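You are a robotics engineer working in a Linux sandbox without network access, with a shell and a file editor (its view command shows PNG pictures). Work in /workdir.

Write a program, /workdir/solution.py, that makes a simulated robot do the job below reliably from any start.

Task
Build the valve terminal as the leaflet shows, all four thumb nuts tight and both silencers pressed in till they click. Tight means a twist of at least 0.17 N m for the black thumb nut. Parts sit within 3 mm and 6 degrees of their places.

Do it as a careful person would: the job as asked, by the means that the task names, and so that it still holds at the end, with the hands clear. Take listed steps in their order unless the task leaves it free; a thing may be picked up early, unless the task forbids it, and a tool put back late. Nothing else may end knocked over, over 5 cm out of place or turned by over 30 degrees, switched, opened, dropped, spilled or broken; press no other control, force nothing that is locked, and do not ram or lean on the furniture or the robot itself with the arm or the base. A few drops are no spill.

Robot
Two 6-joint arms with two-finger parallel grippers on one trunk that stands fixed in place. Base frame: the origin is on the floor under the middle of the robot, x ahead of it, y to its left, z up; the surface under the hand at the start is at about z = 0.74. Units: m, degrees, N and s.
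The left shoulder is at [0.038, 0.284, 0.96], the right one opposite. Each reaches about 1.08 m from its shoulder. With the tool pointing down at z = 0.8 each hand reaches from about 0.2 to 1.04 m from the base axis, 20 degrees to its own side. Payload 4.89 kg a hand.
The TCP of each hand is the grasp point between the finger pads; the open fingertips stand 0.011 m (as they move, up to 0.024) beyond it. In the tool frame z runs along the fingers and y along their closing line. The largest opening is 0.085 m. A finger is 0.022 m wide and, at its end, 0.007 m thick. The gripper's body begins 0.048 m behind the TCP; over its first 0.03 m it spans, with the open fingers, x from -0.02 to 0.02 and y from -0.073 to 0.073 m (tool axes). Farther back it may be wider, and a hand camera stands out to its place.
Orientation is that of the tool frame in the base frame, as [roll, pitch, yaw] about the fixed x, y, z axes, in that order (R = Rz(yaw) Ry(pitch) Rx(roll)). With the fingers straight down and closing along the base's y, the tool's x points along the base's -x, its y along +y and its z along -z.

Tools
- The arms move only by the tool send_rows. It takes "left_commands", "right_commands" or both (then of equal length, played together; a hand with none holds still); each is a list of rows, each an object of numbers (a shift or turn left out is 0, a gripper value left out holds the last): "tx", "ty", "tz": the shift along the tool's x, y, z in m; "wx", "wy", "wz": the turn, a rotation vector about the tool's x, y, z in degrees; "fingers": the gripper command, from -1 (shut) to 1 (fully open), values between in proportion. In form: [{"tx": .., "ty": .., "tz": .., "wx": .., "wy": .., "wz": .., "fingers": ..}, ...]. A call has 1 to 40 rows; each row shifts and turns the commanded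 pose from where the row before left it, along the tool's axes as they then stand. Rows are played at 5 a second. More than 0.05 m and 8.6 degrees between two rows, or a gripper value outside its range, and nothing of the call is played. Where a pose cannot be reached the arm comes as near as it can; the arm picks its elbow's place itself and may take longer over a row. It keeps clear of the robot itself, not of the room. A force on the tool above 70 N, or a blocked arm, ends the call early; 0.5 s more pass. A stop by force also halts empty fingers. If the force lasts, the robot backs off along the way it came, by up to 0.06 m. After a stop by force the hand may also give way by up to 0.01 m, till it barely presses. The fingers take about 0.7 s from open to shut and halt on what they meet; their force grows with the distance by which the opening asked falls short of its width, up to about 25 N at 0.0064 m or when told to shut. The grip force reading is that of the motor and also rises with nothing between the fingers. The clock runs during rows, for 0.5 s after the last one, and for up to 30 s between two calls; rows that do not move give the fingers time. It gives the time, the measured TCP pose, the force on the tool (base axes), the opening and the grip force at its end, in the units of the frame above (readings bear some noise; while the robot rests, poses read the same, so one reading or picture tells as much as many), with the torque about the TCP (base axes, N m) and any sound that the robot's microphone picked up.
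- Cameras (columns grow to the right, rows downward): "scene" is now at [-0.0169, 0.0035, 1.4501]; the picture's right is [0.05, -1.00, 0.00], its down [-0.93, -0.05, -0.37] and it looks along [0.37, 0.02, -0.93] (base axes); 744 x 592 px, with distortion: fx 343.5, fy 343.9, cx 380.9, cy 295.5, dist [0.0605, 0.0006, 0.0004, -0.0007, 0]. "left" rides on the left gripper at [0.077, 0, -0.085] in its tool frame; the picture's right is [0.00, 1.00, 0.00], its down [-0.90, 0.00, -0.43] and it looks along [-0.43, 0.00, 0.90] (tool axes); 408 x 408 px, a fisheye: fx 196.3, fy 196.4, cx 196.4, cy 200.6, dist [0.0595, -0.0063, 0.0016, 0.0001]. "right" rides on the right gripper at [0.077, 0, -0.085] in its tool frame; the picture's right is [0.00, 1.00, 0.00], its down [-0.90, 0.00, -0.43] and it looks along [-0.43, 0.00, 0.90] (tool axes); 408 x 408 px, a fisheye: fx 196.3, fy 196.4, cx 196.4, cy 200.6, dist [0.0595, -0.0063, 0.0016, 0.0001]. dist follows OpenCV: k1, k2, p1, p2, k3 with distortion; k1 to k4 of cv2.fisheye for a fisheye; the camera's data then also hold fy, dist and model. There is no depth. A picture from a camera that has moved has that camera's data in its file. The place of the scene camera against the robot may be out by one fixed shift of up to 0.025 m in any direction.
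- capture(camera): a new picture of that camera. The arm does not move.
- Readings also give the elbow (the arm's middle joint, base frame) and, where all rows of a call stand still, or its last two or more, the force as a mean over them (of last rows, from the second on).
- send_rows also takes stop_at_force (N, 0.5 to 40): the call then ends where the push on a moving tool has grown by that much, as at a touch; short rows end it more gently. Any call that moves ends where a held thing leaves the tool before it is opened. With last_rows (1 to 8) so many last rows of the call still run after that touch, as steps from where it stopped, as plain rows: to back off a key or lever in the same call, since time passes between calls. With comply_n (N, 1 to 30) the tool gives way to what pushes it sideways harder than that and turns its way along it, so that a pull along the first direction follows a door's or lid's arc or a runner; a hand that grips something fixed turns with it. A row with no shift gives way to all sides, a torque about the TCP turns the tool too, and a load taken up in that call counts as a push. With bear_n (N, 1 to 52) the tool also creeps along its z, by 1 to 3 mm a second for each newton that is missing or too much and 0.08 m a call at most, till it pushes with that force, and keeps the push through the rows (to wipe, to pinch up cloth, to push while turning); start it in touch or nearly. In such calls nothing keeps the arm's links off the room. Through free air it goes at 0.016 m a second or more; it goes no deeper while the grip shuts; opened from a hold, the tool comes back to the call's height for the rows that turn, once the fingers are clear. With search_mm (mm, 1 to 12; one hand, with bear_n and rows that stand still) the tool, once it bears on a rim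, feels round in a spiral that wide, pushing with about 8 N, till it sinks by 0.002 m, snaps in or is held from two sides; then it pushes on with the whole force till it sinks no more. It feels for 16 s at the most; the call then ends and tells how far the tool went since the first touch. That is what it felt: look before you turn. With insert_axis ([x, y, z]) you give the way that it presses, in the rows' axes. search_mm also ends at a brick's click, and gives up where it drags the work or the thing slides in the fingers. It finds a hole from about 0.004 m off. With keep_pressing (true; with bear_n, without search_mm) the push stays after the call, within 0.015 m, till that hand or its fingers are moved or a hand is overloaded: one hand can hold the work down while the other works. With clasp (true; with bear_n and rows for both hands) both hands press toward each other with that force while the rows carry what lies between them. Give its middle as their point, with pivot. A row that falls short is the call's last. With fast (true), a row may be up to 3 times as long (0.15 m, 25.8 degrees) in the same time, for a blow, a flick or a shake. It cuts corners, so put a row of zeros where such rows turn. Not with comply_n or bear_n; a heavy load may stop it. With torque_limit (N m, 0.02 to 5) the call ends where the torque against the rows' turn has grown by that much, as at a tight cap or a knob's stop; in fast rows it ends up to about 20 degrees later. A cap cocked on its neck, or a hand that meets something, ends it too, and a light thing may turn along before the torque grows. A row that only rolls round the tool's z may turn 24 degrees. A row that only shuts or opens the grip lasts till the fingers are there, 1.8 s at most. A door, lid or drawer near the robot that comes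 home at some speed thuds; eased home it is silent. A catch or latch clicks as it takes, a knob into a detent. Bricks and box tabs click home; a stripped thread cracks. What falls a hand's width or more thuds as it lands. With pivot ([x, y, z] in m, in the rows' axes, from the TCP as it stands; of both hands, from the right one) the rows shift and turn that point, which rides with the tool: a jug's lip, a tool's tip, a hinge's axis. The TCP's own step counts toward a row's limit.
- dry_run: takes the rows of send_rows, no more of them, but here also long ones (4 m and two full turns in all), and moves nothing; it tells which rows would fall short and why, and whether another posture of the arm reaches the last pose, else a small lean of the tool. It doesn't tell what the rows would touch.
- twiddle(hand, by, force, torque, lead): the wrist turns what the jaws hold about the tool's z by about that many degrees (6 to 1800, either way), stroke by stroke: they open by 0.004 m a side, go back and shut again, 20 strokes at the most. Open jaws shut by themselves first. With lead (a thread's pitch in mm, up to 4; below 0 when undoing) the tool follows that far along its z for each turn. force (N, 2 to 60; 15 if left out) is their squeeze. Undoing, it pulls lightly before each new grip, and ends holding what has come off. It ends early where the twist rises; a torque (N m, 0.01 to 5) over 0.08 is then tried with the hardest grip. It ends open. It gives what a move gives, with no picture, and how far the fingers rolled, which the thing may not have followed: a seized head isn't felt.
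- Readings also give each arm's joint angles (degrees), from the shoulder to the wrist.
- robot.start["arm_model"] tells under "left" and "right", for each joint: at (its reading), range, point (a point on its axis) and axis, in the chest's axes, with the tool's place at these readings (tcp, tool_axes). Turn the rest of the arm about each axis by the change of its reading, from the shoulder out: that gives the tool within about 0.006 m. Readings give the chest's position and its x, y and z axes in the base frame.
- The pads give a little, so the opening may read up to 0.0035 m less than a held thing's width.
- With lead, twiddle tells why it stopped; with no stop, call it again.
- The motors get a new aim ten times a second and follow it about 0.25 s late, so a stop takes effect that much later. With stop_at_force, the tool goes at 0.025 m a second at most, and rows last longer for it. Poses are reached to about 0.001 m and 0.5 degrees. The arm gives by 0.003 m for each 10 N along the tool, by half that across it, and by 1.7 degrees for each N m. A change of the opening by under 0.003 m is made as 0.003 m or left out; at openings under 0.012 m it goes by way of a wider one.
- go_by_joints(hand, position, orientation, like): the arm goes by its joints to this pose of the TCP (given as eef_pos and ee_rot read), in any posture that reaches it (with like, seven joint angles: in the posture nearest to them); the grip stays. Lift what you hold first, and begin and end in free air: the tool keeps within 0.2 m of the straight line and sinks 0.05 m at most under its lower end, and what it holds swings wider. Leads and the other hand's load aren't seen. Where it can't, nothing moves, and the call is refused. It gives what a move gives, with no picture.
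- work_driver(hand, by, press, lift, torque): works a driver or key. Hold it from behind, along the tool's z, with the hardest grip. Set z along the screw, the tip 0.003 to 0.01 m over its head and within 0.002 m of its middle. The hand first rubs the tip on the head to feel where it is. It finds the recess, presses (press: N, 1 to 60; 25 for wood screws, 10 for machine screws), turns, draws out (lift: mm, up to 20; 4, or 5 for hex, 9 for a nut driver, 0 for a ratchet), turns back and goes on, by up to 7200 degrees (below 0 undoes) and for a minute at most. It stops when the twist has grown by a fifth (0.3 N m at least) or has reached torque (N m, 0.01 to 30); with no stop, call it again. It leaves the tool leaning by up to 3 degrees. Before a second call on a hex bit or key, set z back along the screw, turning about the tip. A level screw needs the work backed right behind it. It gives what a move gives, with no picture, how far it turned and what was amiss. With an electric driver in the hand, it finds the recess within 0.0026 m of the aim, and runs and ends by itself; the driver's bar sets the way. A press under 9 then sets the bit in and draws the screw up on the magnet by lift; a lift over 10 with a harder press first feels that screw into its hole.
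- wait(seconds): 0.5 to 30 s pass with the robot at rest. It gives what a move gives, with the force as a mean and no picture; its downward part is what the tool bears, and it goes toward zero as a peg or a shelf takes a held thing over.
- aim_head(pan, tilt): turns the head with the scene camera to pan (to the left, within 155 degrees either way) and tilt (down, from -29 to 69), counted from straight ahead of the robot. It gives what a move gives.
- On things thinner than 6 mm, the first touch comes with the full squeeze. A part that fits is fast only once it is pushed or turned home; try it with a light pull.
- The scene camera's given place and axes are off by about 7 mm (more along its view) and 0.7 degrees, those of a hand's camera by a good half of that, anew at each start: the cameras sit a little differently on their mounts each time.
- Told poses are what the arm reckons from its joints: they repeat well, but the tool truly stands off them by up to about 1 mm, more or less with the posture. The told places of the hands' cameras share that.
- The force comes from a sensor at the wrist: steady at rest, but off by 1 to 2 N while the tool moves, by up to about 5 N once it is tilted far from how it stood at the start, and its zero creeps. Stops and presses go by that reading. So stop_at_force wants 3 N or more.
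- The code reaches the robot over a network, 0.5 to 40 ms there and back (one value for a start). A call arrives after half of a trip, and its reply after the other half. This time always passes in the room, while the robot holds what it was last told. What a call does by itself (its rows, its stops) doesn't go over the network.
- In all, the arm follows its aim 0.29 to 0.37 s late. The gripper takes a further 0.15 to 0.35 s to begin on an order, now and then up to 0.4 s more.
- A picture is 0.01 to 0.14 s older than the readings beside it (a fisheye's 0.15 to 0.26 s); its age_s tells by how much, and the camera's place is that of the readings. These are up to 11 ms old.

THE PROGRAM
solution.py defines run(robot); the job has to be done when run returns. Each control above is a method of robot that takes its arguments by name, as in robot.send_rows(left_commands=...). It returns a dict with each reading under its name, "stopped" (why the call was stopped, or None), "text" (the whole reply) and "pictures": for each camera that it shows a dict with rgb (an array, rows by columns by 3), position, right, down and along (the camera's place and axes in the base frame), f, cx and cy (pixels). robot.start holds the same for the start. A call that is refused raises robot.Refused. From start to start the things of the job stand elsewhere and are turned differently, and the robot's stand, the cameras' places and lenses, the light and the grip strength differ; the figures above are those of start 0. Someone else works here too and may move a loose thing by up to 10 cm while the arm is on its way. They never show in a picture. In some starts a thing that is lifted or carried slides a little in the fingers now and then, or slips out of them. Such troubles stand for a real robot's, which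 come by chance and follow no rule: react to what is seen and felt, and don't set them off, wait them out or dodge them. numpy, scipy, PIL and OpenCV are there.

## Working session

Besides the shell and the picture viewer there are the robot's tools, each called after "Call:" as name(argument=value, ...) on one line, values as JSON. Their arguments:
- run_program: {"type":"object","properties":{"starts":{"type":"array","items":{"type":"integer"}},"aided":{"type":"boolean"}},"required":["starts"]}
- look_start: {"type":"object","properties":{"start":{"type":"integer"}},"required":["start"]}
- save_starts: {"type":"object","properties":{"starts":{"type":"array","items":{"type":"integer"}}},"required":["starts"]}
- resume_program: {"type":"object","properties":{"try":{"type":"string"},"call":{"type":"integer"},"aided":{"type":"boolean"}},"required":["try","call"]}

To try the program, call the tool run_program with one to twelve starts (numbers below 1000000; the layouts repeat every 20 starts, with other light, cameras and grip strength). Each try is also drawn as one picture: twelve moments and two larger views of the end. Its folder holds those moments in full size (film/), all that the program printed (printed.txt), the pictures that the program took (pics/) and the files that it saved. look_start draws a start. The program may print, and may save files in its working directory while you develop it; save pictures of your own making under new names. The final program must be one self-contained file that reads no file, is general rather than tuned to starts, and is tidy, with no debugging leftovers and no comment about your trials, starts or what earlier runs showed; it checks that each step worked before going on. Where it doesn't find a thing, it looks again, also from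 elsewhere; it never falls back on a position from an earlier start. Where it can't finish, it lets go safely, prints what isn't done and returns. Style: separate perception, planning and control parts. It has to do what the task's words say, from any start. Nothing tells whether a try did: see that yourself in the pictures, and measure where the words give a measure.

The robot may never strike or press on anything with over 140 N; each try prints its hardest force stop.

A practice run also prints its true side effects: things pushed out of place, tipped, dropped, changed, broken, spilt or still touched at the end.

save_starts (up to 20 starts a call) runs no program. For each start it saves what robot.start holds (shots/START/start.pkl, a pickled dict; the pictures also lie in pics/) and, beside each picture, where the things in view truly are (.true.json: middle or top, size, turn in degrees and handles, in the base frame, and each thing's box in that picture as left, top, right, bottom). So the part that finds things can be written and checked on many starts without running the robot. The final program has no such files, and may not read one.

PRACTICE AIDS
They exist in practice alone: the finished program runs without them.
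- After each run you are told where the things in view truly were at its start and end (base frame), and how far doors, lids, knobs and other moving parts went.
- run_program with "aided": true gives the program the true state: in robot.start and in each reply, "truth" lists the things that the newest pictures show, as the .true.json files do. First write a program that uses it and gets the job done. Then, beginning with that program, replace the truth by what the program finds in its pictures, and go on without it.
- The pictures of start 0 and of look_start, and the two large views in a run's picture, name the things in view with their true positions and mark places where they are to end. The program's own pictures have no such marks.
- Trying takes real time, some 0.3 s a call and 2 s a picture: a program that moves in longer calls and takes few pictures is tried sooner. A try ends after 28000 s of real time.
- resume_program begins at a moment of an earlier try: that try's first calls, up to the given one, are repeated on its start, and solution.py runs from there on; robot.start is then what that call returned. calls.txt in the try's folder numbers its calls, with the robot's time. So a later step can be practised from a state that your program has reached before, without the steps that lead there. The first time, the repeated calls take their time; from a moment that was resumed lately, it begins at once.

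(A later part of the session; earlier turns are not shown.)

```bash
cd /workdir; ls runs | tail -8; wc -l dev/src/*.py dev/devlog.py; cat runs/016_start5/log.txt | cut -c1-260
```

```text
013_start3
013_start4
014_start5
015_start5
016_start0
016_start18
016_start5
016_start6
   99 dev/src/a_geom.py
  113 dev/src/b_shapes.py
  136 dev/src/c_things.py
  188 dev/src/d_picture.py
  229 dev/src/e_survey.py
   50 dev/src/f_fixtures.py
  107 dev/src/g_bench.py
   63 dev/src/k_arm.py
   87 dev/src/l_space.py
  150 dev/src/m_grasps.py
  152 dev/src/p_hand.py
  447 dev/src/q_job.py
   83 dev/devlog.py
 1904 total
  28   40.3 p5   calibrate 5 share 0.66 mount [-0.8  2.8  1.1] [ 0.13 -0.25  0.37] [err [-0.2 -0.1 -0.1] yaw -0.3 tilt 0.0/0]
  28   40.3 p5   furniture mat [ 0.382 -0.019] -90.4 leaflet [ 0.687 -0.097] -93.0
  51   74.1 p10  calibrate 5 share 0.61 mount [1.5 0.1 0.6] [-0.27 -0.08 -0.05] [err [ 0.5  0.3 -0.1] yaw -0.1 tilt 0.0/0]
  51   74.1 p10  furniture mat [ 0.384 -0.019] -89.9 leaflet [ 0.688 -0.096] -92.8
  51   74.1 p10  sweep 0
 111  137.4 p22  furniture mat [ 0.383 -0.02 ] -89.9 leaflet [ 0.687 -0.097] -92.5
 111  137.4 p22    update 12 pics, 12 loose
                    blue valve [0.532 0.296 0.775] tilt 0 q 0.73 [err [-0.1 -0.5  0.9] yaw 0.3 tilt 0.0/0]
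                    green valve [0.401 0.236 0.774] tilt 0 q 0.86 [err [-0.9 -0.1 -0. ] yaw -0.1 tilt 0.0/0]
                    orange valve [0.307 0.357 0.775] tilt 0 q 0.78 [err [-0.7 -0.6  1.1] yaw -0.7 tilt 0.0/0]
                    red plate [ 0.263 -0.237  0.761] tilt 0 q 0.85 [err [-1.3  1.   1.1] yaw -0.9 tilt 0.0/0]
                    coil [0.25  0.268 0.768] tilt 0 q 0.76 [err [-0.5  0.2  1.3] yaw -0.5 tilt 0.0/0]
                    coil [0.286 0.111 0.767] tilt 0 q 0.76 [err [-0.3 -0.3  0.5] yaw 0.5 tilt 0.0/0]
                    coil [0.392 0.393 0.763] tilt 18 q 0.64 [err [ 0.9 -0.9  0.4] yaw 1.3 tilt 18.4/18]
                    silencer [ 0.524 -0.309  0.779] tilt 0 q 0.83 [err [ 0.4 -0.2 -0.4] yaw -172.9 tilt 0.0/0]
                    thumb nut [ 0.277 -0.367  0.758] tilt 0 q 0.66 [err [ 0.3  0.1 -1.1] yaw -109.7 tilt 0.0/0]
                    thumb nut [ 0.328 -0.15   0.758] tilt 0 q 0.73 [err [ 0.2 -0.2 -1. ] yaw 125.0 tilt 0.0/0]
                    silencer [ 0.278 -0.104  0.779] tilt 0 q 0.89 [err [-1.1 -0.2  0.2] yaw -27.0 tilt 0.0/0]
                    thumb nut [ 0.49  -0.218  0.758] tilt 0 q 0.69 [err [ 0.2 -0.2 -0.8] yaw 26.4 tilt 0.0/0]
 111  137.4 p22  == blue valve   cpu 54
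 121  177.2 p24    update 2 pics, 12 loose
 129  189.9 p26    update 4 pics, 12 loose
 129  189.9 p26    examined left 4 blue valve [0.532 0.295 0.774] tilt 0 q 0.86 [err [-0.4 -0.6  0. ] yaw -0.6 tilt 0.0/0]
 135  204.1 p26    plan left w 26 c 0.00 lean 0>0 final True [0.434 0.084 0.789]
 138  206.1 p27    confirm True q 0.83 blue valve [0.532 0.295 0.774] tilt 0 q 0.86 [err [-0.4 -0.5  0.1] yaw -0.6 tilt 0.0/0]
 144  217.1 p27    took w 0.0259 f 25.8
 146  219.8 p27        ! send_rows ['heard: thud', 'stopped in row 10 (left hand): the held thing left the tool; the commanded pose is now the measured one']
 146  219.8 p27  SETBACK the blue valve slipped out of the fingers
 147  222.9 p27  search_near [0.484 0.194 0.904]
 159  232.7 p30    update 3 pics, 12 loose
 167  242.2 p32    update 2 pics, 12 loose
 167  242.2 p32    examined left 2 blue valve [0.506 0.239 0.774] tilt 0 q 0.88 [err [-0.3 -0.1  0.4] yaw -0.5 tilt 0.0/0]
 171  246.0 p32    plan left w 26 c 0.00 lean 0>0 final True [0.434 0.084 0.789]
 174  248.6 p33    confirm True q 0.86 blue valve [0.506 0.239 0.774] tilt 0 q 0.88 [err [-0.3 -0.2  0.3] yaw -0.5 tilt 0.0/0]
 179  258.2 p33    took w 0.0259 f 26.0
 183  263.7 p34    load d [-0.1  0.   6.3] [-0.  -2.3  0. ] [err [-0.2  0.3  0.8] yaw -0.1 tilt 2.1/2]
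 183  263.7 p34    track 0.58 d [ 1.3 -0.9] -0.12
 187  267.5 p35    load d [0. 0. 0.] [0. 0. 0.] [err [-0.5  0.3  0.6] yaw -0.1 tilt 0.2/0]
 187  267.5 p35    track 0.62 d [0.1 0.2] -0.05
 189  271.9 p35      feel False short [-0.1  0.5  0. ] F [0.2, -0.5, -0.9]
 191  279.9 p35      feel True short [-0.1  0.6  5. ] F [0.6, 0.0, 0.7]
 195  284.2 p36    track 0.57 d [-0.2 -0. ] 0.03
 195  284.2 p36    misfit 0.9 0.6
 195  284.2 p36  == green valve   cpu 71
 203  292.5 p38    update 2 pics, 11 loose
 203  292.5 p38    examined left 2 green valve [0.401 0.236 0.775] tilt 0 q 0.87 [err [-0.5 -0.4  1. ] yaw 0.0 tilt 0.0/0]
 207  296.2 p38    plan left w 26 c 0.00 lean 0>0 final True [0.433 0.031 0.789]
 210  298.9 p39    confirm True q 0.87 green valve [0.402 0.235 0.775] tilt 0 q 0.87 [err [-0.4 -0.6  0.6] yaw -0.3 tilt 0.0/0]
 215  308.6 p39    took w 0.0259 f 25.5
 219  313.6 p40    load d [0. 0. 0.] [0. 0. 0.] [err [-1.1 -0.2  0.5] yaw -0.2 tilt 0.3/1]
 219  313.6 p40    track 0.62 d [0.2 0. ] -0.12
 223  317.7 p41    load d [0. 0. 0.] [0. 0. 0.] [err [-1.1  0.2  0.4] yaw -0.2 tilt 0.2/0]
 223  317.7 p41    track 0.64 d [-0.3  0.1] 0.15
 225  321.4 p41      feel True short [ 0.  -0.2  4.3] F [0.0, 0.0, -1.4]
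 227  325.4 p41      feel True short [ 0.3 -0.1  6.3] F [0.4, -0.7, 0.7]
 229  329.1 p41      feel True short [0.2 0.1 6.2] F [0.8, -0.1, 0.8]
 231  333.7 p41      feel False short [ 0.6 -0.  -0.6] F [0.5, 0.0, -1.5]
 233  341.6 p41      feel True short [ 0.6 -0.1  5.1] F [1.2, -0.5, 0.0]
 237  345.5 p42    track 0.54 d [-0.1  0.1] -0.30
 237  345.5 p42    misfit 1.5 0.8
 237  345.5 p42  == orange valve   cpu 74
 250  364.1 p44    update 2 pics, 10 loose
 250  364.1 p44    examined right 2 orange valve [0.308 0.359 0.774] tilt 0 q 0.82 [err [-0.3  0.7  0. ] yaw -0.6 tilt 0.0/0]
 254  368.2 p44    plan right w 26 c 0.00 lean 0>0 final True [ 0.433 -0.021  0.789]
 257  370.8 p45    confirm True q 0.80 orange valve [0.307 0.359 0.774] tilt 0 q 0.82 [err [-0.5  0.7  0.1] yaw -0.8 tilt 0.0/0]
 262  380.6 p45    took w 0.0259 f 26.3
 266  386.7 p46    load d [0. 0. 0.] [0. 0. 0.] [err [-0.3  0.4  0.5] yaw -0.5 tilt 0.4/0]
 266  386.7 p46    track 0.57 d [0.2 1. ] 0.58
 270  390.7 p47    load d [0. 0. 0.] [0. 0. 0.] [err [0.1 0.4 0.1] yaw -0.0 tilt 0.3/0]
 270  390.7 p47    track 0.54 d [-1.   0.3] -0.23
 272  395.0 p47      feel False short [-0.5  0.   0.5] F [0.2, -0.3, -1.3]
 274  403.2 p47      feel True short [-0.4  0.3  4.5] F [0.2, -0.2, 0.7]
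 278  407.1 p48    track 0.47 d [-0.4 -0.3] 0.01
 278  407.1 p48    misfit 1.2 1.3
 278  407.1 p48  == red plate   cpu 78
 294  430.4 p50    update 2 pics, 9 loose
 294  430.4 p50    examined left 2 red plate [ 0.264 -0.238  0.761] tilt 0 q 0.85 [err [ 0.2 -0.4  1.4] yaw -0.6 tilt 0.0/0]
 298  434.8 p50    plan left w 26 c 0.00 lean 0>0 final True [ 0.434 -0.071  0.789]
 301  437.4 p51    confirm True q 0.89 red plate [ 0.264 -0.238  0.761] tilt 0 q 0.85 [err [-0.  -0.3  1.2] yaw -0.5 tilt 0.0/0]
 306  446.8 p51    took w 0.0259 f 25.5
 310  451.0 p52    load d [0. 0. 0.] [0. 0. 0.] [err [0.2 0.2 1.1] yaw -0.2 tilt 0.2/0]
 310  451.0 p52    track 0.61 d [ 1.1 -0.3] 0.00
 314  456.8 p53    load d [0. 0. 0.] [0. 0. 0.] [err [0.7 0.4 1. ] yaw -0.2 tilt 0.3/0]
 314  456.8 p53    track 0.53 d [-0.7  0.2] -0.03
 316  461.2 p53      feel False short [ 0.1 -0.1  0.5] F [0.3, -0.2, -0.4]
 318  466.9 p53      feel True short [ 0.2 -0.1  5.7] F [0.5, -0.1, 1.0]
 322  470.7 p54    track 0.55 d [ 0.4 -0.2] -0.15
 322  470.7 p54    misfit 0.9 0.1
 322  470.7 p54  == coil on the blue valve   cpu 82
 330  480.9 p56    update 2 pics, 8 loose
 330  480.9 p56    examined left 2 coil [0.286 0.11  0.767] tilt 0 q 0.81 [err [-0.4 -0.6  0.2] yaw 0.3 tilt 0.0/0]
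 334  486.1 p56    plan left w 28 c 0.00 lean 0>0 final True [0.458 0.084 0.819]
 337  488.4 p57    confirm True q 0.87 coil [0.285 0.111 0.767] tilt 0 q 0.81 [err [-0.6 -0.5  0.1] yaw 0.6 tilt 0.0/0]
 342  498.1 p57    took w 0.0281 f 26.1
 347  505.0 p58    load d [0. 0. 0.] [0. 0. 0.] [err [-0.7  0.1  0.2] yaw -0.2 tilt 0.2/0]
 347  505.0 p58    track 0.56 d [-0.8 -1.3] 0.30
 351  509.0 p59    load d [0. 0. 0.] [0. 0. 0.] [err [-0.7  0.2 -0.2] yaw -0.2 tilt 0.2/0]
 351  509.0 p59    track 0.60 d [ 0.  -0.1] -0.01
 353  513.6 p59      feel False short [-0.  -0.3  0.1] F [0.7, 0.2, -0.2]
 355  520.0 p59      feel True short [0.7 0.2 4.8] F [0.6, -0.1, 0.8]
 359  523.7 p60    track 0.56 d [-0.2  0.2] -0.07
 359  523.7 p60    misfit 51.3 17.5
 359  523.7 p60  SETBACK the coil does not sit at its place
 360  527.1 p60  search_near [0.458 0.084 0.919]
 372  543.6 p63    track 0.38 d [0. 0.] 0.00
 372  543.6 p63    track 0.33 d [0. 0.] 0.00
 372  543.6 p63    update 3 pics, 8 loose
 380  555.3 p65    update 2 pics, 8 loose
 388  566.8 p67    update 4 pics, 8 loose
 388  566.8 p67    examined left 4 coil [0.464 0.085 0.835] tilt 0 q 0.61 [err [-0.7 -0.2  0.3] yaw -0.3 tilt 0.0/0]
 392  576.0 p67    plan left w 28 c 0.00 lean 0>0 final True [0.457 0.079 0.819]
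 395  578.6 p68    confirm True q 0.61 coil [0.464 0.085 0.835] tilt 0 q 0.61 [err [-0.8 -0.4  0.3] yaw -0.4 tilt 0.0/0]
 400  588.9 p68    took w 0.0281 f 26.3
 404  591.2 p69    load d [0. 0. 0.] [0. 0. 0.] [err [ 0.2  0.3 -0.1] yaw -0.2 tilt 0.1/0]
 404  591.2 p69    track 0.48 d [-4.7 -1.7] -1.08
 408  595.3 p70    load d [0. 0. 0.] [0. 0. 0.] [err [-0.6  0.1  0.1] yaw -0.3 tilt 0.1/0]
 408  595.3 p70    track 0.61 d [-0.  -0.7] -0.23
 410  599.5 p70      feel False short [-0.   0.4 -0.5] F [0.4, 0.2, 0.1]
 412  605.7 p70      feel True short [0.2 0.5 4.9] F [1.0, 0.2, 1.0]
 416  609.5 p71    track 0.63 d [-0.1  0.1] 0.07
 416  609.5 p71    misfit 1.6 0.1
 416  609.5 p71  == coil on the green valve   cpu 105
 428  626.5 p73    update 2 pics, 7 loose
 428  626.5 p73    examined right 2 coil [0.251 0.269 0.766] tilt 0 q 0.78 [err [-0.2  1.2 -0.7] yaw 0.3 tilt 0.0/0]
 432  633.2 p73    plan right w 28 c 0.00 lean 0>0 final True [0.457 0.031 0.819]
 435  635.6 p74    confirm True q 0.83 coil [0.251 0.269 0.766] tilt 0 q 0.78 [err [-0.1  1.2 -0.8] yaw 0.1 tilt 0.0/0]
 440  645.4 p74        ! send_rows ['stopped in row 8 (right hand): the held thing left the tool; the commanded pose is now the measured one']
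 440  645.4 p74  SETBACK the coil slipped out of the fingers
 441  648.5 p74  search_near [0.25  0.268 0.768]
 448  653.9 p75        ! dry_run ['right hand would fall short: row 1, 2, 3 (row 1: the arm would meet the other arm; short by 0.017 m and 0.0 degrees; no clear posture reaches the last']
 449  653.9 p75        ! dry_run ['right hand would fall short: row 1, 2, 3, 4, 5 (row 1: the arm would meet the other arm; short by 0.02 m and 1.0 degrees; no clear posture reaches the']
 450  653.9 p75        ! dry_run ['right hand would fall short: row 1, 2 (row 1: the arm would meet the other arm; short by 0.043 m and 8.0 degrees; no clear posture reaches the last po']
 451  653.9 p75        ! dry_run ['right hand would fall short: row 1, 2, 3, 4 (row 1: the arm would meet the other arm; short by 0.016 m and 2.0 degrees; no clear posture reaches the l']
 452  653.9 p75        ! dry_run ['right hand would fall short: row 2, 3 (row 2: the arm would meet the other arm; short by 0.073 m and 10.0 degrees; another posture of the arm reaches ']
 453  653.9 p75        ! dry_run ['right hand would fall short: row 2, 3 (row 2: the arm would meet the other arm; short by 0.044 m and 3.0 degrees; another posture of the arm reaches t']
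 454  653.9 p75        ! dry_run ['right hand would fall short: row 1, 2, 3, 4, 5 (row 1: the arm would meet the other arm; short by 0.008 m and 1.0 degrees; no clear posture reaches th']
 455  653.9 p75        ! dry_run ['right hand would fall short: row 1, 2, 3 (row 1: the arm would meet the other arm; short by 0.019 m and 0.0 degrees; no clear posture reaches the last']
 456  653.9 p75        ! dry_run ['right hand would fall short: row 1, 2, 3, 4 (row 1: the arm would meet the other arm; short by 0.004 m and 1.0 degrees; another posture of the arm rea']
 457  653.9 p75        ! dry_run ['right hand would fall short: row 1, 2, 3, 4, 5 (row 1: the arm would meet the other arm; short by 0.038 m and 7.0 degrees; no clear posture reaches th']
 458  653.9 p75        ! dry_run ['right hand would fall short: row 1, 2, 3, 4 (row 1: the arm would meet the other arm; short by 0.026 m and 6.0 degrees; another posture of the arm rea']
 459  653.9 p75        ! dry_run ['right hand would fall short: row 1, 2 (row 1: the arm would meet the other arm; short by 0.038 m and 8.0 degrees; another posture of the arm reaches t']
 460  653.9 p75        ! dry_run ['right hand would fall short: row 1, 2, 3 (row 1: the arm would meet the other arm; short by 0.017 m and 0.0 degrees; no clear posture reaches the last']
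 461  653.9 p75        ! dry_run ['right hand would fall short: row 1, 2, 3, 4, 5 (row 1: the arm would meet the other arm; short by 0.02 m and 1.0 degrees; no clear posture reaches the']
 462  653.9 p75        ! dry_run ['right hand would fall short: row 1, 2 (row 1: the arm would meet the other arm; short by 0.043 m and 8.0 degrees; no clear posture reaches the last po']
 463  653.9 p75        ! dry_run ['right hand would fall short: row 1, 2, 3, 4 (row 1: the arm would meet the other arm; short by 0.016 m and 2.0 degrees; no clear posture reaches the l']
 464  653.9 p75        ! dry_run ['right hand would fall short: row 2, 3 (row 2: the arm would meet the other arm; short by 0.073 m and 10.0 degrees; another posture of the arm reaches ']
 465  653.9 p75        ! dry_run ['right hand would fall short: row 2, 3 (row 2: the arm would meet the other arm; short by 0.044 m and 3.0 degrees; another posture of the arm reaches t']
 466  653.9 p75        ! dry_run ['right hand would fall short: row 1, 2, 3, 4, 5 (row 1: the arm would meet the other arm; short by 0.008 m and 1.0 degrees; no clear posture reaches th']
 467  653.9 p75        ! dry_run ['right hand would fall short: row 1, 2, 3 (row 1: the arm would meet the other arm; short by 0.019 m and 0.0 degrees; no clear posture reaches the last']
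 468  653.9 p75        ! dry_run ['right hand would fall short: row 1, 2, 3, 4 (row 1: the arm would meet the other arm; short by 0.004 m and 1.0 degrees; another posture of the arm rea']
 469  653.9 p75        ! dry_run ['right hand would fall short: row 1, 2, 3, 4, 5 (row 1: the arm would meet the other arm; short by 0.038 m and 7.0 degrees; no clear posture reaches th']
 470  653.9 p75        ! dry_run ['right hand would fall short: row 1, 2, 3, 4 (row 1: the arm would meet the other arm; short by 0.026 m and 6.0 degrees; another posture of the arm rea']
 471  653.9 p75        ! dry_run ['right hand would fall short: row 1, 2 (row 1: the arm would meet the other arm; short by 0.038 m and 8.0 degrees; another posture of the arm reaches t']
 471  653.9 p75  SETBACK the camera cannot get to where it should look from
 480  665.2 p77    update 2 pics, 7 loose
 488  678.6 p79    update 4 pics, 7 loose
 488  678.6 p79    examined right 4 coil [0.391 0.396 0.76 ] tilt 14 q 0.76 [err [ 0.6  0.6 -0.2] yaw 0.2 tilt 13.6/13]
 492  686.2 p79    plan right w 28 c 0.00 lean 2>15 final False [0.442 0.247 0.752]
 495  688.7 p80    confirm True q 0.75 coil [0.391 0.396 0.76 ] tilt 14 q 0.76 [err [ 0.6  0.7 -0.3] yaw -0.0 tilt 13.8/13]
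< truncated lines 183-245 >
... 0.79 thumb nut [ 0.329 -0.15   0.758] tilt 0 q 0.84 [err [ 0.7  0.  -1.1] yaw -165.9 tilt 0.0/0]
 705 1012.1 p115   took w 0.024 f 25.7
 709 1016.1 p116   load d [0. 0. 0.] [0. 0. 0.] [err [-0.1 -0.3 -1.5] yaw -166.0 tilt 0.3/1]
 709 1016.1 p116   track 0.51 d [0.1 0.3] -0.19
 713 1022.0 p117   load d [0. 0. 0.] [0. 0. 0.] [err [ 0.4 -0.3 -1.2] yaw -166.3 tilt 0.2/0]
 713 1022.0 p117   track 0.51 d [0.1 0. ] -0.06
 715 1026.6 p117     feel False short [-0.9  0.2  0.8] F [-1.2, 0.0, 1.0]
 716 1027.8 p117     feel True short [-1.1  0.4  3.6] F [-0.6, 0.1, 1.2]
 720 1031.6 p118   track 0.54 d [ 0.5 -0.5] 0.32
 725 1037.9 p119   track 0.63 d [-0.8 -0.1] 0.04
 730 1046.9 p119     roll 78: 78 twist -0.01 F [0.0, -0.4, 1.1] w 0.0248 6.5
 735 1055.1 p119     roll 78: 78 twist -0.01 F [0.4, -0.3, 1.2] w 0.0248 7.8
 740 1062.6 p119     roll 78: 78 twist -0.01 F [-0.5, -0.3, 3.6] w 0.024 6.6
 745 1070.3 p119     roll 78: 78 twist 0.01 F [-2.9, -0.7, 4.2] w 0.0248 6.3
 750 1078.9 p119     roll 78: 78 twist 0.01 F [-3.3, -1.1, 1.2] w 0.024 5.9
 755 1086.8 p119     roll 78: 78 twist 0.0 F [-3.4, -1.0, 1.4] w 0.0248 6.1
 760 1094.9 p119     roll 78: 78 twist -0.01 F [-0.3, -0.3, 1.0] w 0.0243 6.2
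 765 1102.6 p119     roll 78: 78 twist 0.0 F [-0.1, -0.3, 1.2] w 0.0248 6.3
 770 1110.2 p119     roll 78: 78 twist 0.01 F [-3.1, -0.5, 1.1] w 0.0248 7.0
 775 1118.1 p119     roll 78: 78 twist 0.02 F [-3.8, -0.7, 1.0] w 0.0243 7.1
 780 1126.0 p119     roll 78: 78 twist 0.01 F [-2.8, -2.4, 1.8] w 0.0248 6.5
 787 1136.7 p119     roll 78: 78 twist 0.0 F [0.2, -0.6, 0.8] w 0.024 6.1
 792 1144.2 p119     roll 78: 78 twist -0.02 F [0.7, -0.1, 1.1] w 0.0248 6.4
 797 1152.3 p119     roll 78: 78 twist -0.03 F [0.1, -0.5, 1.3] w 0.0248 6.8
 802 1160.1 p119     roll 78: 78 twist 0.01 F [0.1, -0.3, 1.0] w 0.0243 7.6
 807 1167.6 p119     roll 78: 78 twist 0.02 F [-3.0, -0.5, 1.6] w 0.0248 7.6
 812 1175.7 p119     roll 78: 78 twist 0.02 F [-2.8, -4.1, 2.2] w 0.024 6.6
 817 1183.7 p119     roll 78: 79 twist 0.02 F [-2.6, -0.8, 1.4] w 0.0248 7.5
 822 1191.6 p119     roll 78: 78 twist 0.02 F [-0.3, -0.8, 3.5] w 0.024 6.0
 828 1200.6 p119     roll 78: 78 twist 0.01 F [0.2, 0.0, 0.8] w 0.0248 7.0
 833 1209.1 p119     roll 78: 78 twist -0.01 F [0.2, -0.3, 1.2] w 0.024 6.2
 838 1216.8 p119     roll 78: 78 twist -0.02 F [-0.1, -0.5, 1.1] w 0.0248 6.9
 843 1224.5 p119     roll 78: 78 twist 0.01 F [-3.3, -0.6, 1.5] w 0.024 5.8
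 848 1232.3 p119     roll 78: 78 twist 0.01 F [-3.7, -0.6, 1.6] w 0.0248 7.0
 858 1245.4 p119     roll 78: 78 twist 0.02 F [-3.2, -2.9, 3.7] w 0.024 6.6
 864 1254.6 p119     roll 78: 78 twist 0.02 F [-2.6, -0.4, 1.2] w 0.0248 7.6
 869 1263.1 p119     roll 78: 78 twist -0.03 F [0.1, -0.2, 1.0] w 0.0243 6.4
 874 1271.2 p119     roll 78: 78 twist 0.01 F [-2.9, -0.8, 5.2] w 0.0248 8.1
 881 1281.2 p119     roll 78: 64 twist -0.01 F [0.5, -0.4, 0.8] w 0.0248 7.2
 888 1289.7 p119     roll 78: 0 twist 0.02 F [1.2, 0.4, 1.1] w 0.0243 26.0
 891 1292.5 p119     roll 78: 0 twist -0.02 F [0.0, -0.8, 0.6] w 0.024 25.7
 894 1295.3 p119     roll 78: 0 twist -0.03 F [0.2, -0.5, 1.2] w 0.024 25.4
 897 1298.2 p119     roll 78: 0 twist -0.04 F [-0.2, 0.1, 1.6] w 0.024 26.2
 900 1301.0 p119     roll 77: 0 twist -0.04 F [0.6, -0.3, 1.2] w 0.024 26.5
 903 1303.8 p119     roll 77: 0 twist -0.05 F [-0.2, -0.5, 1.6] w 0.024 25.4
 906 1306.7 p119     roll 76: 1 twist -0.05 F [0.3, -0.2, 1.5] w 0.024 25.9
 909 1309.6 p119     roll 76: 0 twist -0.04 F [0.1, -0.2, 1.3] w 0.024 26.2
 912 1312.4 p119     roll 76: 0 twist -0.04 F [0.8, -0.1, 1.5] w 0.024 25.8
 915 1315.2 p119     roll 76: 0 twist -0.02 F [0.2, -0.3, 1.2] w 0.024 25.6
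 918 1318.1 p119     roll 75: 0 twist -0.04 F [0.6, 1.1, 1.0] w 0.024 25.5
 921 1320.9 p119     roll 75: 0 twist -0.02 F [-0.7, -0.5, 1.9] w 0.024 25.4
 924 1323.8 p119     roll 75: 0 twist -0.04 F [-0.3, -0.5, 1.7] w 0.024 25.8
 927 1326.6 p119     roll 75: 0 twist -0.03 F [0.7, 0.2, 0.7] w 0.024 25.8
 930 1329.5 p119     roll 75: 0 twist -0.04 F [0.1, -0.7, 2.0] w 0.024 26.0
 933 1332.3 p119     roll 74: 0 twist -0.04 F [-0.6, -0.6, 2.3] w 0.024 25.8
 936 1335.1 p119     roll 74: 0 twist -0.02 F [-1.1, -1.0, 2.3] w 0.024 25.5
 939 1338.0 p119     roll 74: 0 twist -0.04 F [0.3, 0.2, 1.1] w 0.024 25.8
 942 1340.8 p119     roll 74: 0 twist -0.03 F [0.1, -0.3, 1.6] w 0.024 25.4
 945 1343.6 p119     roll 74: 0 twist -0.02 F [0.3, 0.0, 1.2] w 0.024 25.7
 948 1346.5 p119     roll 73: 0 twist -0.02 F [0.8, -0.1, 1.0] w 0.024 25.7
 951 1349.3 p119     roll 73: 0 twist -0.02 F [0.4, -0.1, 1.2] w 0.024 25.5
 954 1352.2 p119     roll 73: 0 twist -0.04 F [0.5, 0.2, 1.3] w 0.024 25.9
 957 1355.0 p119     roll 73: 0 twist -0.05 F [1.0, 0.1, 1.6] w 0.024 25.6
 960 1357.9 p119     roll 73: 0 twist -0.04 F [0.2, -0.3, 1.3] w 0.024 26.4
 963 1360.7 p119     roll 72: 0 twist -0.05 F [-0.5, -0.8, 2.3] w 0.024 26.4
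 966 1363.6 p119     roll 72: 0 twist -0.04 F [0.9, -0.1, 1.4] w 0.024 25.1
 969 1366.4 p119     roll 72: 0 twist -0.03 F [1.3, 0.5, 0.8] w 0.024 25.5
 972 1369.2 p119     roll 72: 0 twist -0.04 F [0.1, -0.4, 1.5] w 0.024 25.9
 975 1372.1 p119     roll 72: 0 twist -0.05 F [0.6, -0.4, 1.1] w 0.024 25.8
 978 1374.9 p119     roll 72: 0 twist -0.05 F [-0.3, -0.7, 2.7] w 0.024 25.2
 981 1377.8 p119     roll 71: 0 twist -0.06 F [0.6, -0.4, 1.5] w 0.024 25.8
 984 1380.6 p119     roll 71: 0 twist -0.05 F [-0.1, -0.8, 2.2] w 0.024 25.9
 987 1383.5 p119     roll 71: 0 twist 0.02 F [0.9, 0.5, 1.6] w 0.024 26.1
 990 1386.3 p119     roll 70: 0 twist -0.05 F [-0.3, -0.8, 1.8] w 0.024 25.9
 993 1389.2 p119     roll 70: 0 twist -0.05 F [0.2, -0.3, 1.1] w 0.024 25.7
 996 1392.0 p119     roll 70: 0 twist -0.04 F [-0.5, -0.6, 2.1] w 0.0243 25.9
 999 1394.9 p119     roll 69: 0 twist -0.05 F [0.4, -0.4, 1.5] w 0.024 26.4
1002 1397.7 p119     roll 69: 0 twist -0.04 F [0.6, -0.1, 1.3] w 0.0243 26.6
1005 1400.6 p119     roll 69: 0 twist -0.06 F [0.8, -0.5, 1.1] w 0.0243 26.0
1009 1404.5 p119     roll 68: 0 twist -0.05 F [-0.7, -1.0, 2.8] w 0.0243 26.1
1012 1407.3 p119     roll 68: 0 twist -0.04 F [0.6, -0.6, 1.4] w 0.0243 25.7
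1015 1410.2 p119     roll 68: 0 twist -0.07 F [-0.4, -0.3, 1.8] w 0.0243 25.6
1018 1413.0 p119     roll 68: 0 twist -0.08 F [0.1, -0.7, 1.9] w 0.0243 25.9
1021 1415.8 p119     roll 67: 0 twist -0.05 F [-0.6, -1.1, 3.3] w 0.0243 26.1
1024 1418.8 p119     roll 67: 1 twist -0.06 F [-0.3, -1.1, 2.4] w 0.0243 25.8
1027 1421.6 p119     roll 66: 0 twist -0.05 F [1.3, -0.6, 1.4] w 0.0243 25.8
1030 1424.5 p119     roll 66: 0 twist -0.08 F [0.8, -0.1, 1.3] w 0.0243 25.5
1033 1427.3 p119     roll 66: 1 twist -0.07 F [0.6, -0.5, 1.8] w 0.0243 25.7
1036 1430.3 p119     roll 65: 1 twist -0.04 F [0.5, -0.6, 1.3] w 0.0243 25.6
1039 1433.2 p119     roll 64: 1 twist -0.05 F [1.6, 0.2, 1.6] w 0.0243 25.7
1042 1436.0 p119     roll 64: 1 twist -0.08 F [-0.3, -1.0, 2.7] w 0.0243 25.5
1045 1438.9 p119     roll 63: 0 twist -0.03 F [-0.1, -0.3, 1.9] w 0.024 26.0
1048 1441.8 p119     roll 63: 0 twist -0.04 F [0.5, -0.3, 1.0] w 0.024 25.3
1051 1444.6 p119     roll 62: 0 twist -0.04 F [-0.5, -0.7, 1.6] w 0.024 25.6
1054 1447.4 p119     roll 62: 0 twist -0.06 F [-0.2, -0.6, 2.7] w 0.024 25.6
1057 1450.2 p119     roll 62: 0 twist -0.04 F [0.4, -0.5, 1.5] w 0.024 25.9
1060 1453.1 p119     roll 62: 0 twist -0.02 F [-0.5, -0.4, 2.2] w 0.024 25.7
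1063 1456.0 p119     roll 62: 0 twist -0.08 F [-0.7, -0.8, 2.2] w 0.024 26.0
1066 1458.8 p119     roll 61: 0 twist -0.03 F [-0.3, -0.6, 2.6] w 0.024 26.0
1069 1461.7 p119     roll 61: 0 twist -0.04 F [-1.4, -0.6, 2.9] w 0.024 25.7
1072 1464.5 p119     roll 61: 0 twist -0.07 F [1.7, 0.1, 1.3] w 0.0243 25.9
1075 1467.3 p119     roll 61: 0 twist -0.03 F [1.6, -0.2, 1.3] w 0.0243 25.8
1078 1470.2 p119     roll 60: 0 twist -0.05 F [1.7, 0.2, 1.6] w 0.0243 25.6
1081 1473.0 p119     roll 60: 0 twist -0.03 F [-0.6, -0.2, 1.5] w 0.0243 26.0
1084 1475.9 p119     roll 60: 0 twist -0.01 F [1.4, -0.1, 1.1] w 0.0243 26.1
1087 1478.7 p119     roll 60: 0 twist -0.06 F [0.6, -0.3, 1.4] w 0.0243 25.5
1090 1481.6 p119     roll 60: 0 twist 0.0 F [0.1, -0.6, 1.9] w 0.0243 25.5
1093 1484.4 p119     roll 60: 0 twist 0.01 F [-0.9, -0.3, 2.3] w 0.0243 25.8
1096 1487.2 p119     roll 59: 0 twist 0.0 F [-0.1, -0.6, 1.8] w 0.0243 25.8
1099 1490.0 p119     roll 59: 0 twist -0.03 F [1.1, -0.1, 0.9] w 0.0243 26.2
1102 1492.8 p119     roll 59: 0 twist -0.04 F [0.2, -0.1, 1.5] w 0.0243 25.7
1105 1495.6 p119     roll 59: 0 twist -0.03 F [0.0, -0.5, 1.8] w 0.0243 26.0
1108 1498.4 p119     roll 59: 0 twist 0.0 F [-1.3, -1.5, 4.1] w 0.0243 25.9
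1111 1501.2 p119     roll 59: 0 twist 0.0 F [1.3, -0.3, 1.2] w 0.0243 25.6
1114 1504.1 p119     roll 58: 0 twist 0.0 F [-1.5, -1.1, 4.0] w 0.0243 25.3
1117 1506.9 p119     roll 58: 0 twist -0.03 F [1.1, 0.4, 1.4] w 0.0243 25.9
1120 1509.7 p119     roll 58: 0 twist 0.0 F [-1.1, -0.9, 3.2] w 0.0243 25.9
1123 1512.5 p119     roll 58: 0 twist -0.03 F [0.2, 0.1, 1.1] w 0.0243 25.6
1126 1515.3 p119     roll 58: 0 twist -0.03 F [-0.1, -0.3, 1.6] w 0.0243 25.5
1129 1518.1 p119     roll 58: 0 twist 0.0 F [-1.0, -0.8, 2.2] w 0.0243 26.0
1132 1521.0 p119     roll 58: 0 twist -0.04 F [1.4, 0.2, 1.0] w 0.0243 25.8
1135 1523.8 p119     roll 58: 0 twist -0.02 F [0.3, -0.1, 1.6] w 0.0243 25.9
1138 1526.6 p119     roll 58: 0 twist -0.01 F [0.1, 0.0, 1.2] w 0.0243 25.8
1141 1529.4 p119     roll 57: 0 twist -0.01 F [0.4, -0.7, 1.0] w 0.0243 26.0
1144 1532.3 p119     roll 57: 0 twist -0.04 F [-0.2, -0.2, 1.2] w 0.0243 25.3
1147 1535.1 p119     roll 57: 0 twist -0.03 F [1.1, 0.0, 1.0] w 0.0243 25.5
1150 1537.9 p119     roll 57: 0 twist -0.03 F [1.8, 0.3, 1.3] w 0.0243 25.3
1153 1540.7 p119     roll 57: 0 twist -0.01 F [0.0, -1.0, 1.9] w 0.0243 26.0
1156 1543.6 p119     roll 57: 0 twist -0.01 F [-1.1, -1.3, 3.1] w 0.0243 25.8
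1159 1546.4 p119     roll 56: 0 twist -0.01 F [0.5, 0.0, 1.3] w 0.0243 25.9
1162 1549.2 p119     roll 56: 0 twist -0.05 F [-0.4, -0.4, 1.5] w 0.0243 25.9
1165 1552.0 p119     roll 56: 0 twist -0.06 F [1.5, 0.0, 1.3] w 0.0243 26.0
1168 1554.9 p119     roll 56: 0 twist -0.02 F [0.0, -0.3, 1.8] w 0.0243 25.6
1171 1557.7 p119     roll 56: 0 twist -0.04 F [1.5, 0.0, 1.6] w 0.0243 25.3
1174 1560.5 p119     roll 55: 0 twist -0.02 F [1.3, 0.4, 1.3] w 0.0243 26.2
1177 1563.4 p119     roll 55: 0 twist -0.02 F [-0.2, -0.3, 1.9] w 0.0243 25.3
1180 1566.2 p119     roll 55: 0 twist -0.03 F [-0.1, -0.4, 2.0] w 0.0243 25.8
1183 1569.0 p119     roll 55: 0 twist -0.02 F [0.4, -0.2, 1.5] w 0.0243 26.0
1186 1571.8 p119     roll 55: 0 twist -0.01 F [-0.6, -0.4, 2.7] w 0.0243 25.7
1189 1574.7 p119     roll 55: 0 twist 0.01 F [-0.2, -0.7, 1.8] w 0.0243 25.8
1192 1577.5 p119     roll 55: 0 twist 0.01 F [-0.1, -0.5, 1.4] w 0.0243 25.4
1195 1580.3 p119     roll 55: 0 twist -0.04 F [1.6, 0.0, 1.0] w 0.0243 25.6
1198 1583.2 p119     roll 55: 0 twist -0.04 F [2.0, 0.3, 1.4] w 0.0243 25.2
1201 1586.0 p119     roll 54: 0 twist 0.0 F [-0.7, -0.5, 2.5] w 0.0243 25.5
1204 1588.8 p119     roll 54: 0 twist 0.0 F [1.4, -0.2, 1.3] w 0.0243 26.2
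1207 1591.7 p119     roll 54: 0 twist -0.01 F [0.6, 0.2, 1.3] w 0.0243 26.2
1210 1594.5 p119     roll 54: 0 twist -0.02 F [-0.8, 0.1, 3.1] w 0.0243 25.9
1213 1597.3 p119     roll 54: 0 twist 0.03 F [-0.1, -0.4, 1.3] w 0.0243 25.7
1214 1598.6 p119     roll 6: 6 twist 0.18 F [-1.2, -0.4, 2.3] w 0.0248 25.4
1215 1599.9 p119     roll 3: 3 twist 0.15 F [-0.4, -0.4, 2.0] w 0.0248 25.6
1216 1601.2 p119     roll 3: 3 twist 0.14 F [1.4, -0.1, 1.3] w 0.0248 25.7
1217 1602.5 p119     roll 3: 3 twist 0.15 F [-0.3, -0.6, 2.5] w 0.0248 26.4
1218 1603.9 p119     roll 3: 3 twist 0.09 F [1.9, 0.6, 1.2] w 0.0248 26.0
1219 1605.2 p119     roll 3: 3 twist 0.05 F [-1.1, -0.7, 3.0] w 0.0248 25.9
1220 1606.5 p119     roll 3: 3 twist -0.01 F [-3.6, -0.6, 2.2] w 0.0243 25.9
1221 1607.8 p119     roll 3: 3 twist 0.05 F [-3.1, -2.7, 2.0] w 0.0243 25.7
1222 1609.1 p119     roll 3: 3 twist 0.16 F [-2.3, 0.0, 1.6] w 0.0243 25.8
1223 1610.4 p119     roll 3: 3 twist 0.2 F [-2.7, -0.5, 1.3] w 0.0243 25.5
1223 1610.4 p119   firm zero -0.02 angle 57 peak 0.22
1225 1614.0 p119 == thumb nut on the blue valve   cpu 181
1225 1614.0 p119 search_near [ 0.458 -0.071  0.912]
1238 1632.0 p122   track 0.41 d [ 0.4 -0. ] 0.04
1238 1632.0 p122   update 3 pics, 4 loose
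1246 1640.4 p124   update 2 pics, 4 loose
1246 1640.4 p124   examined right 2 thumb nut [ 0.395 -0.212  0.759] tilt 0 q 0.68 [err [ 0.2  0.6 -0.5] yaw 135.3 tilt 0.0/0]
1250 1644.2 p124   plan right w 25 c 0.00 lean 0>0 final True [0.458 0.084 0.849]
1253 1646.8 p125   confirm True q 0.71 thumb nut [ 0.395 -0.212  0.759] tilt 0 q 0.68 [err [ 0.2  0.5 -0.4] yaw 135.5 tilt 0.0/0]
1258 1656.3 p125   took w 0.0243 f 25.7
1262 1661.7 p126   load d [ 31.1  -0.  -30. ] [ 0.  -0.4  0. ] [err [-30.1  -8.4  35.1] yaw 134.3 tilt 0.4/3]
1262 1661.7 p126   track 0.61 d [-0.4  0.1] -0.10
1264 1665.6 p126     feel True short [-0.1 -0.5 10.1] F [0.4, -0.1, 1.8]
1264 1665.6 p126 SETBACK something stands over the slot
1274 1679.7 p126     feel True short [ 1.3  1.  21.1] F [0.2, -0.3, 2.6]
1276 1682.3 p126   set down
1276 1682.3 p126 search_near [0.509 0.256 0.781]
1288 1692.5 p129   update 3 pics, 4 loose
1296 1701.5 p131   update 2 pics, 4 loose
1296 1701.5 p131   examined right 2 thumb nut [0.508 0.255 0.759] tilt 0 q 0.76 [err [-0.1  0.4  0.1] yaw -28.8 tilt 0.0/0]
1300 1708.7 p131   plan right w 25 c 0.00 lean 0>0 final True [0.458 0.084 0.849]
1303 1711.3 p132   confirm True q 0.82 thumb nut [0.508 0.255 0.759] tilt 0 q 0.76 [err [-0.1  0.1 -0.2] yaw -28.9 tilt 0.0/0]
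1308 1721.3 p132   took w 0.0248 f 26.2
1313 1726.6 p133   load d [0. 0. 0.] [0. 0. 0.] [err [ 0.5  0.  -0.6] yaw -29.2 tilt 0.3/1]
1313 1726.6 p133   track 0.49 d [0.2 0. ] 0.06
1317 1730.6 p134   load d [ 35.   -0.  -37.6] [-0.  -0.2 -0. ] [err [-24.3 -24.   36.8] yaw -29.2 tilt 0.5/1]
1317 1730.6 p134   track 0.51 d [0.1 0.4] -0.01
1320 1734.4 p134       ! send_rows ['stopped in row 3 (right hand): the force on the tool passed its limit at 72 N (the readings are from after the stop); the commanded pose is now the me']
1322 1736.5 p134 SETBACK the arm did not get where it was sent
1324 1739.6 p134 SETBACK there is no way to carry the part
1326 1742.8 p134 SETBACK there is no way to carry the part
1327 1742.8 p134 SETBACK there is no way to carry the part
1328 1742.8 p134 SETBACK there is no way to carry the part
1329 1742.8 p134 SETBACK there is no way to carry the part
1330 1742.8 p134 SETBACK there is no way to carry the part
1331 1742.8 p134 SETBACK there is no way to carry the part
1332 1742.8 p134 SETBACK there is no way to carry the part
1333 1742.8 p134 SETBACK there is no way to carry the part
1334 1742.8 p134 SETBACK there is no way to carry the part
1335 1742.8 p134 SETBACK there is no way to carry the part
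1336 1742.8 p134 SETBACK there is no way to carry the part
1336 1742.8 p134 SETBACK the thumb nut on the blue valve could not be fitted
1337 1742.8 p134 SETBACK there is no way to carry the part
1341 1751.2 p134 END real 2067 cpu 195 MB 313
```

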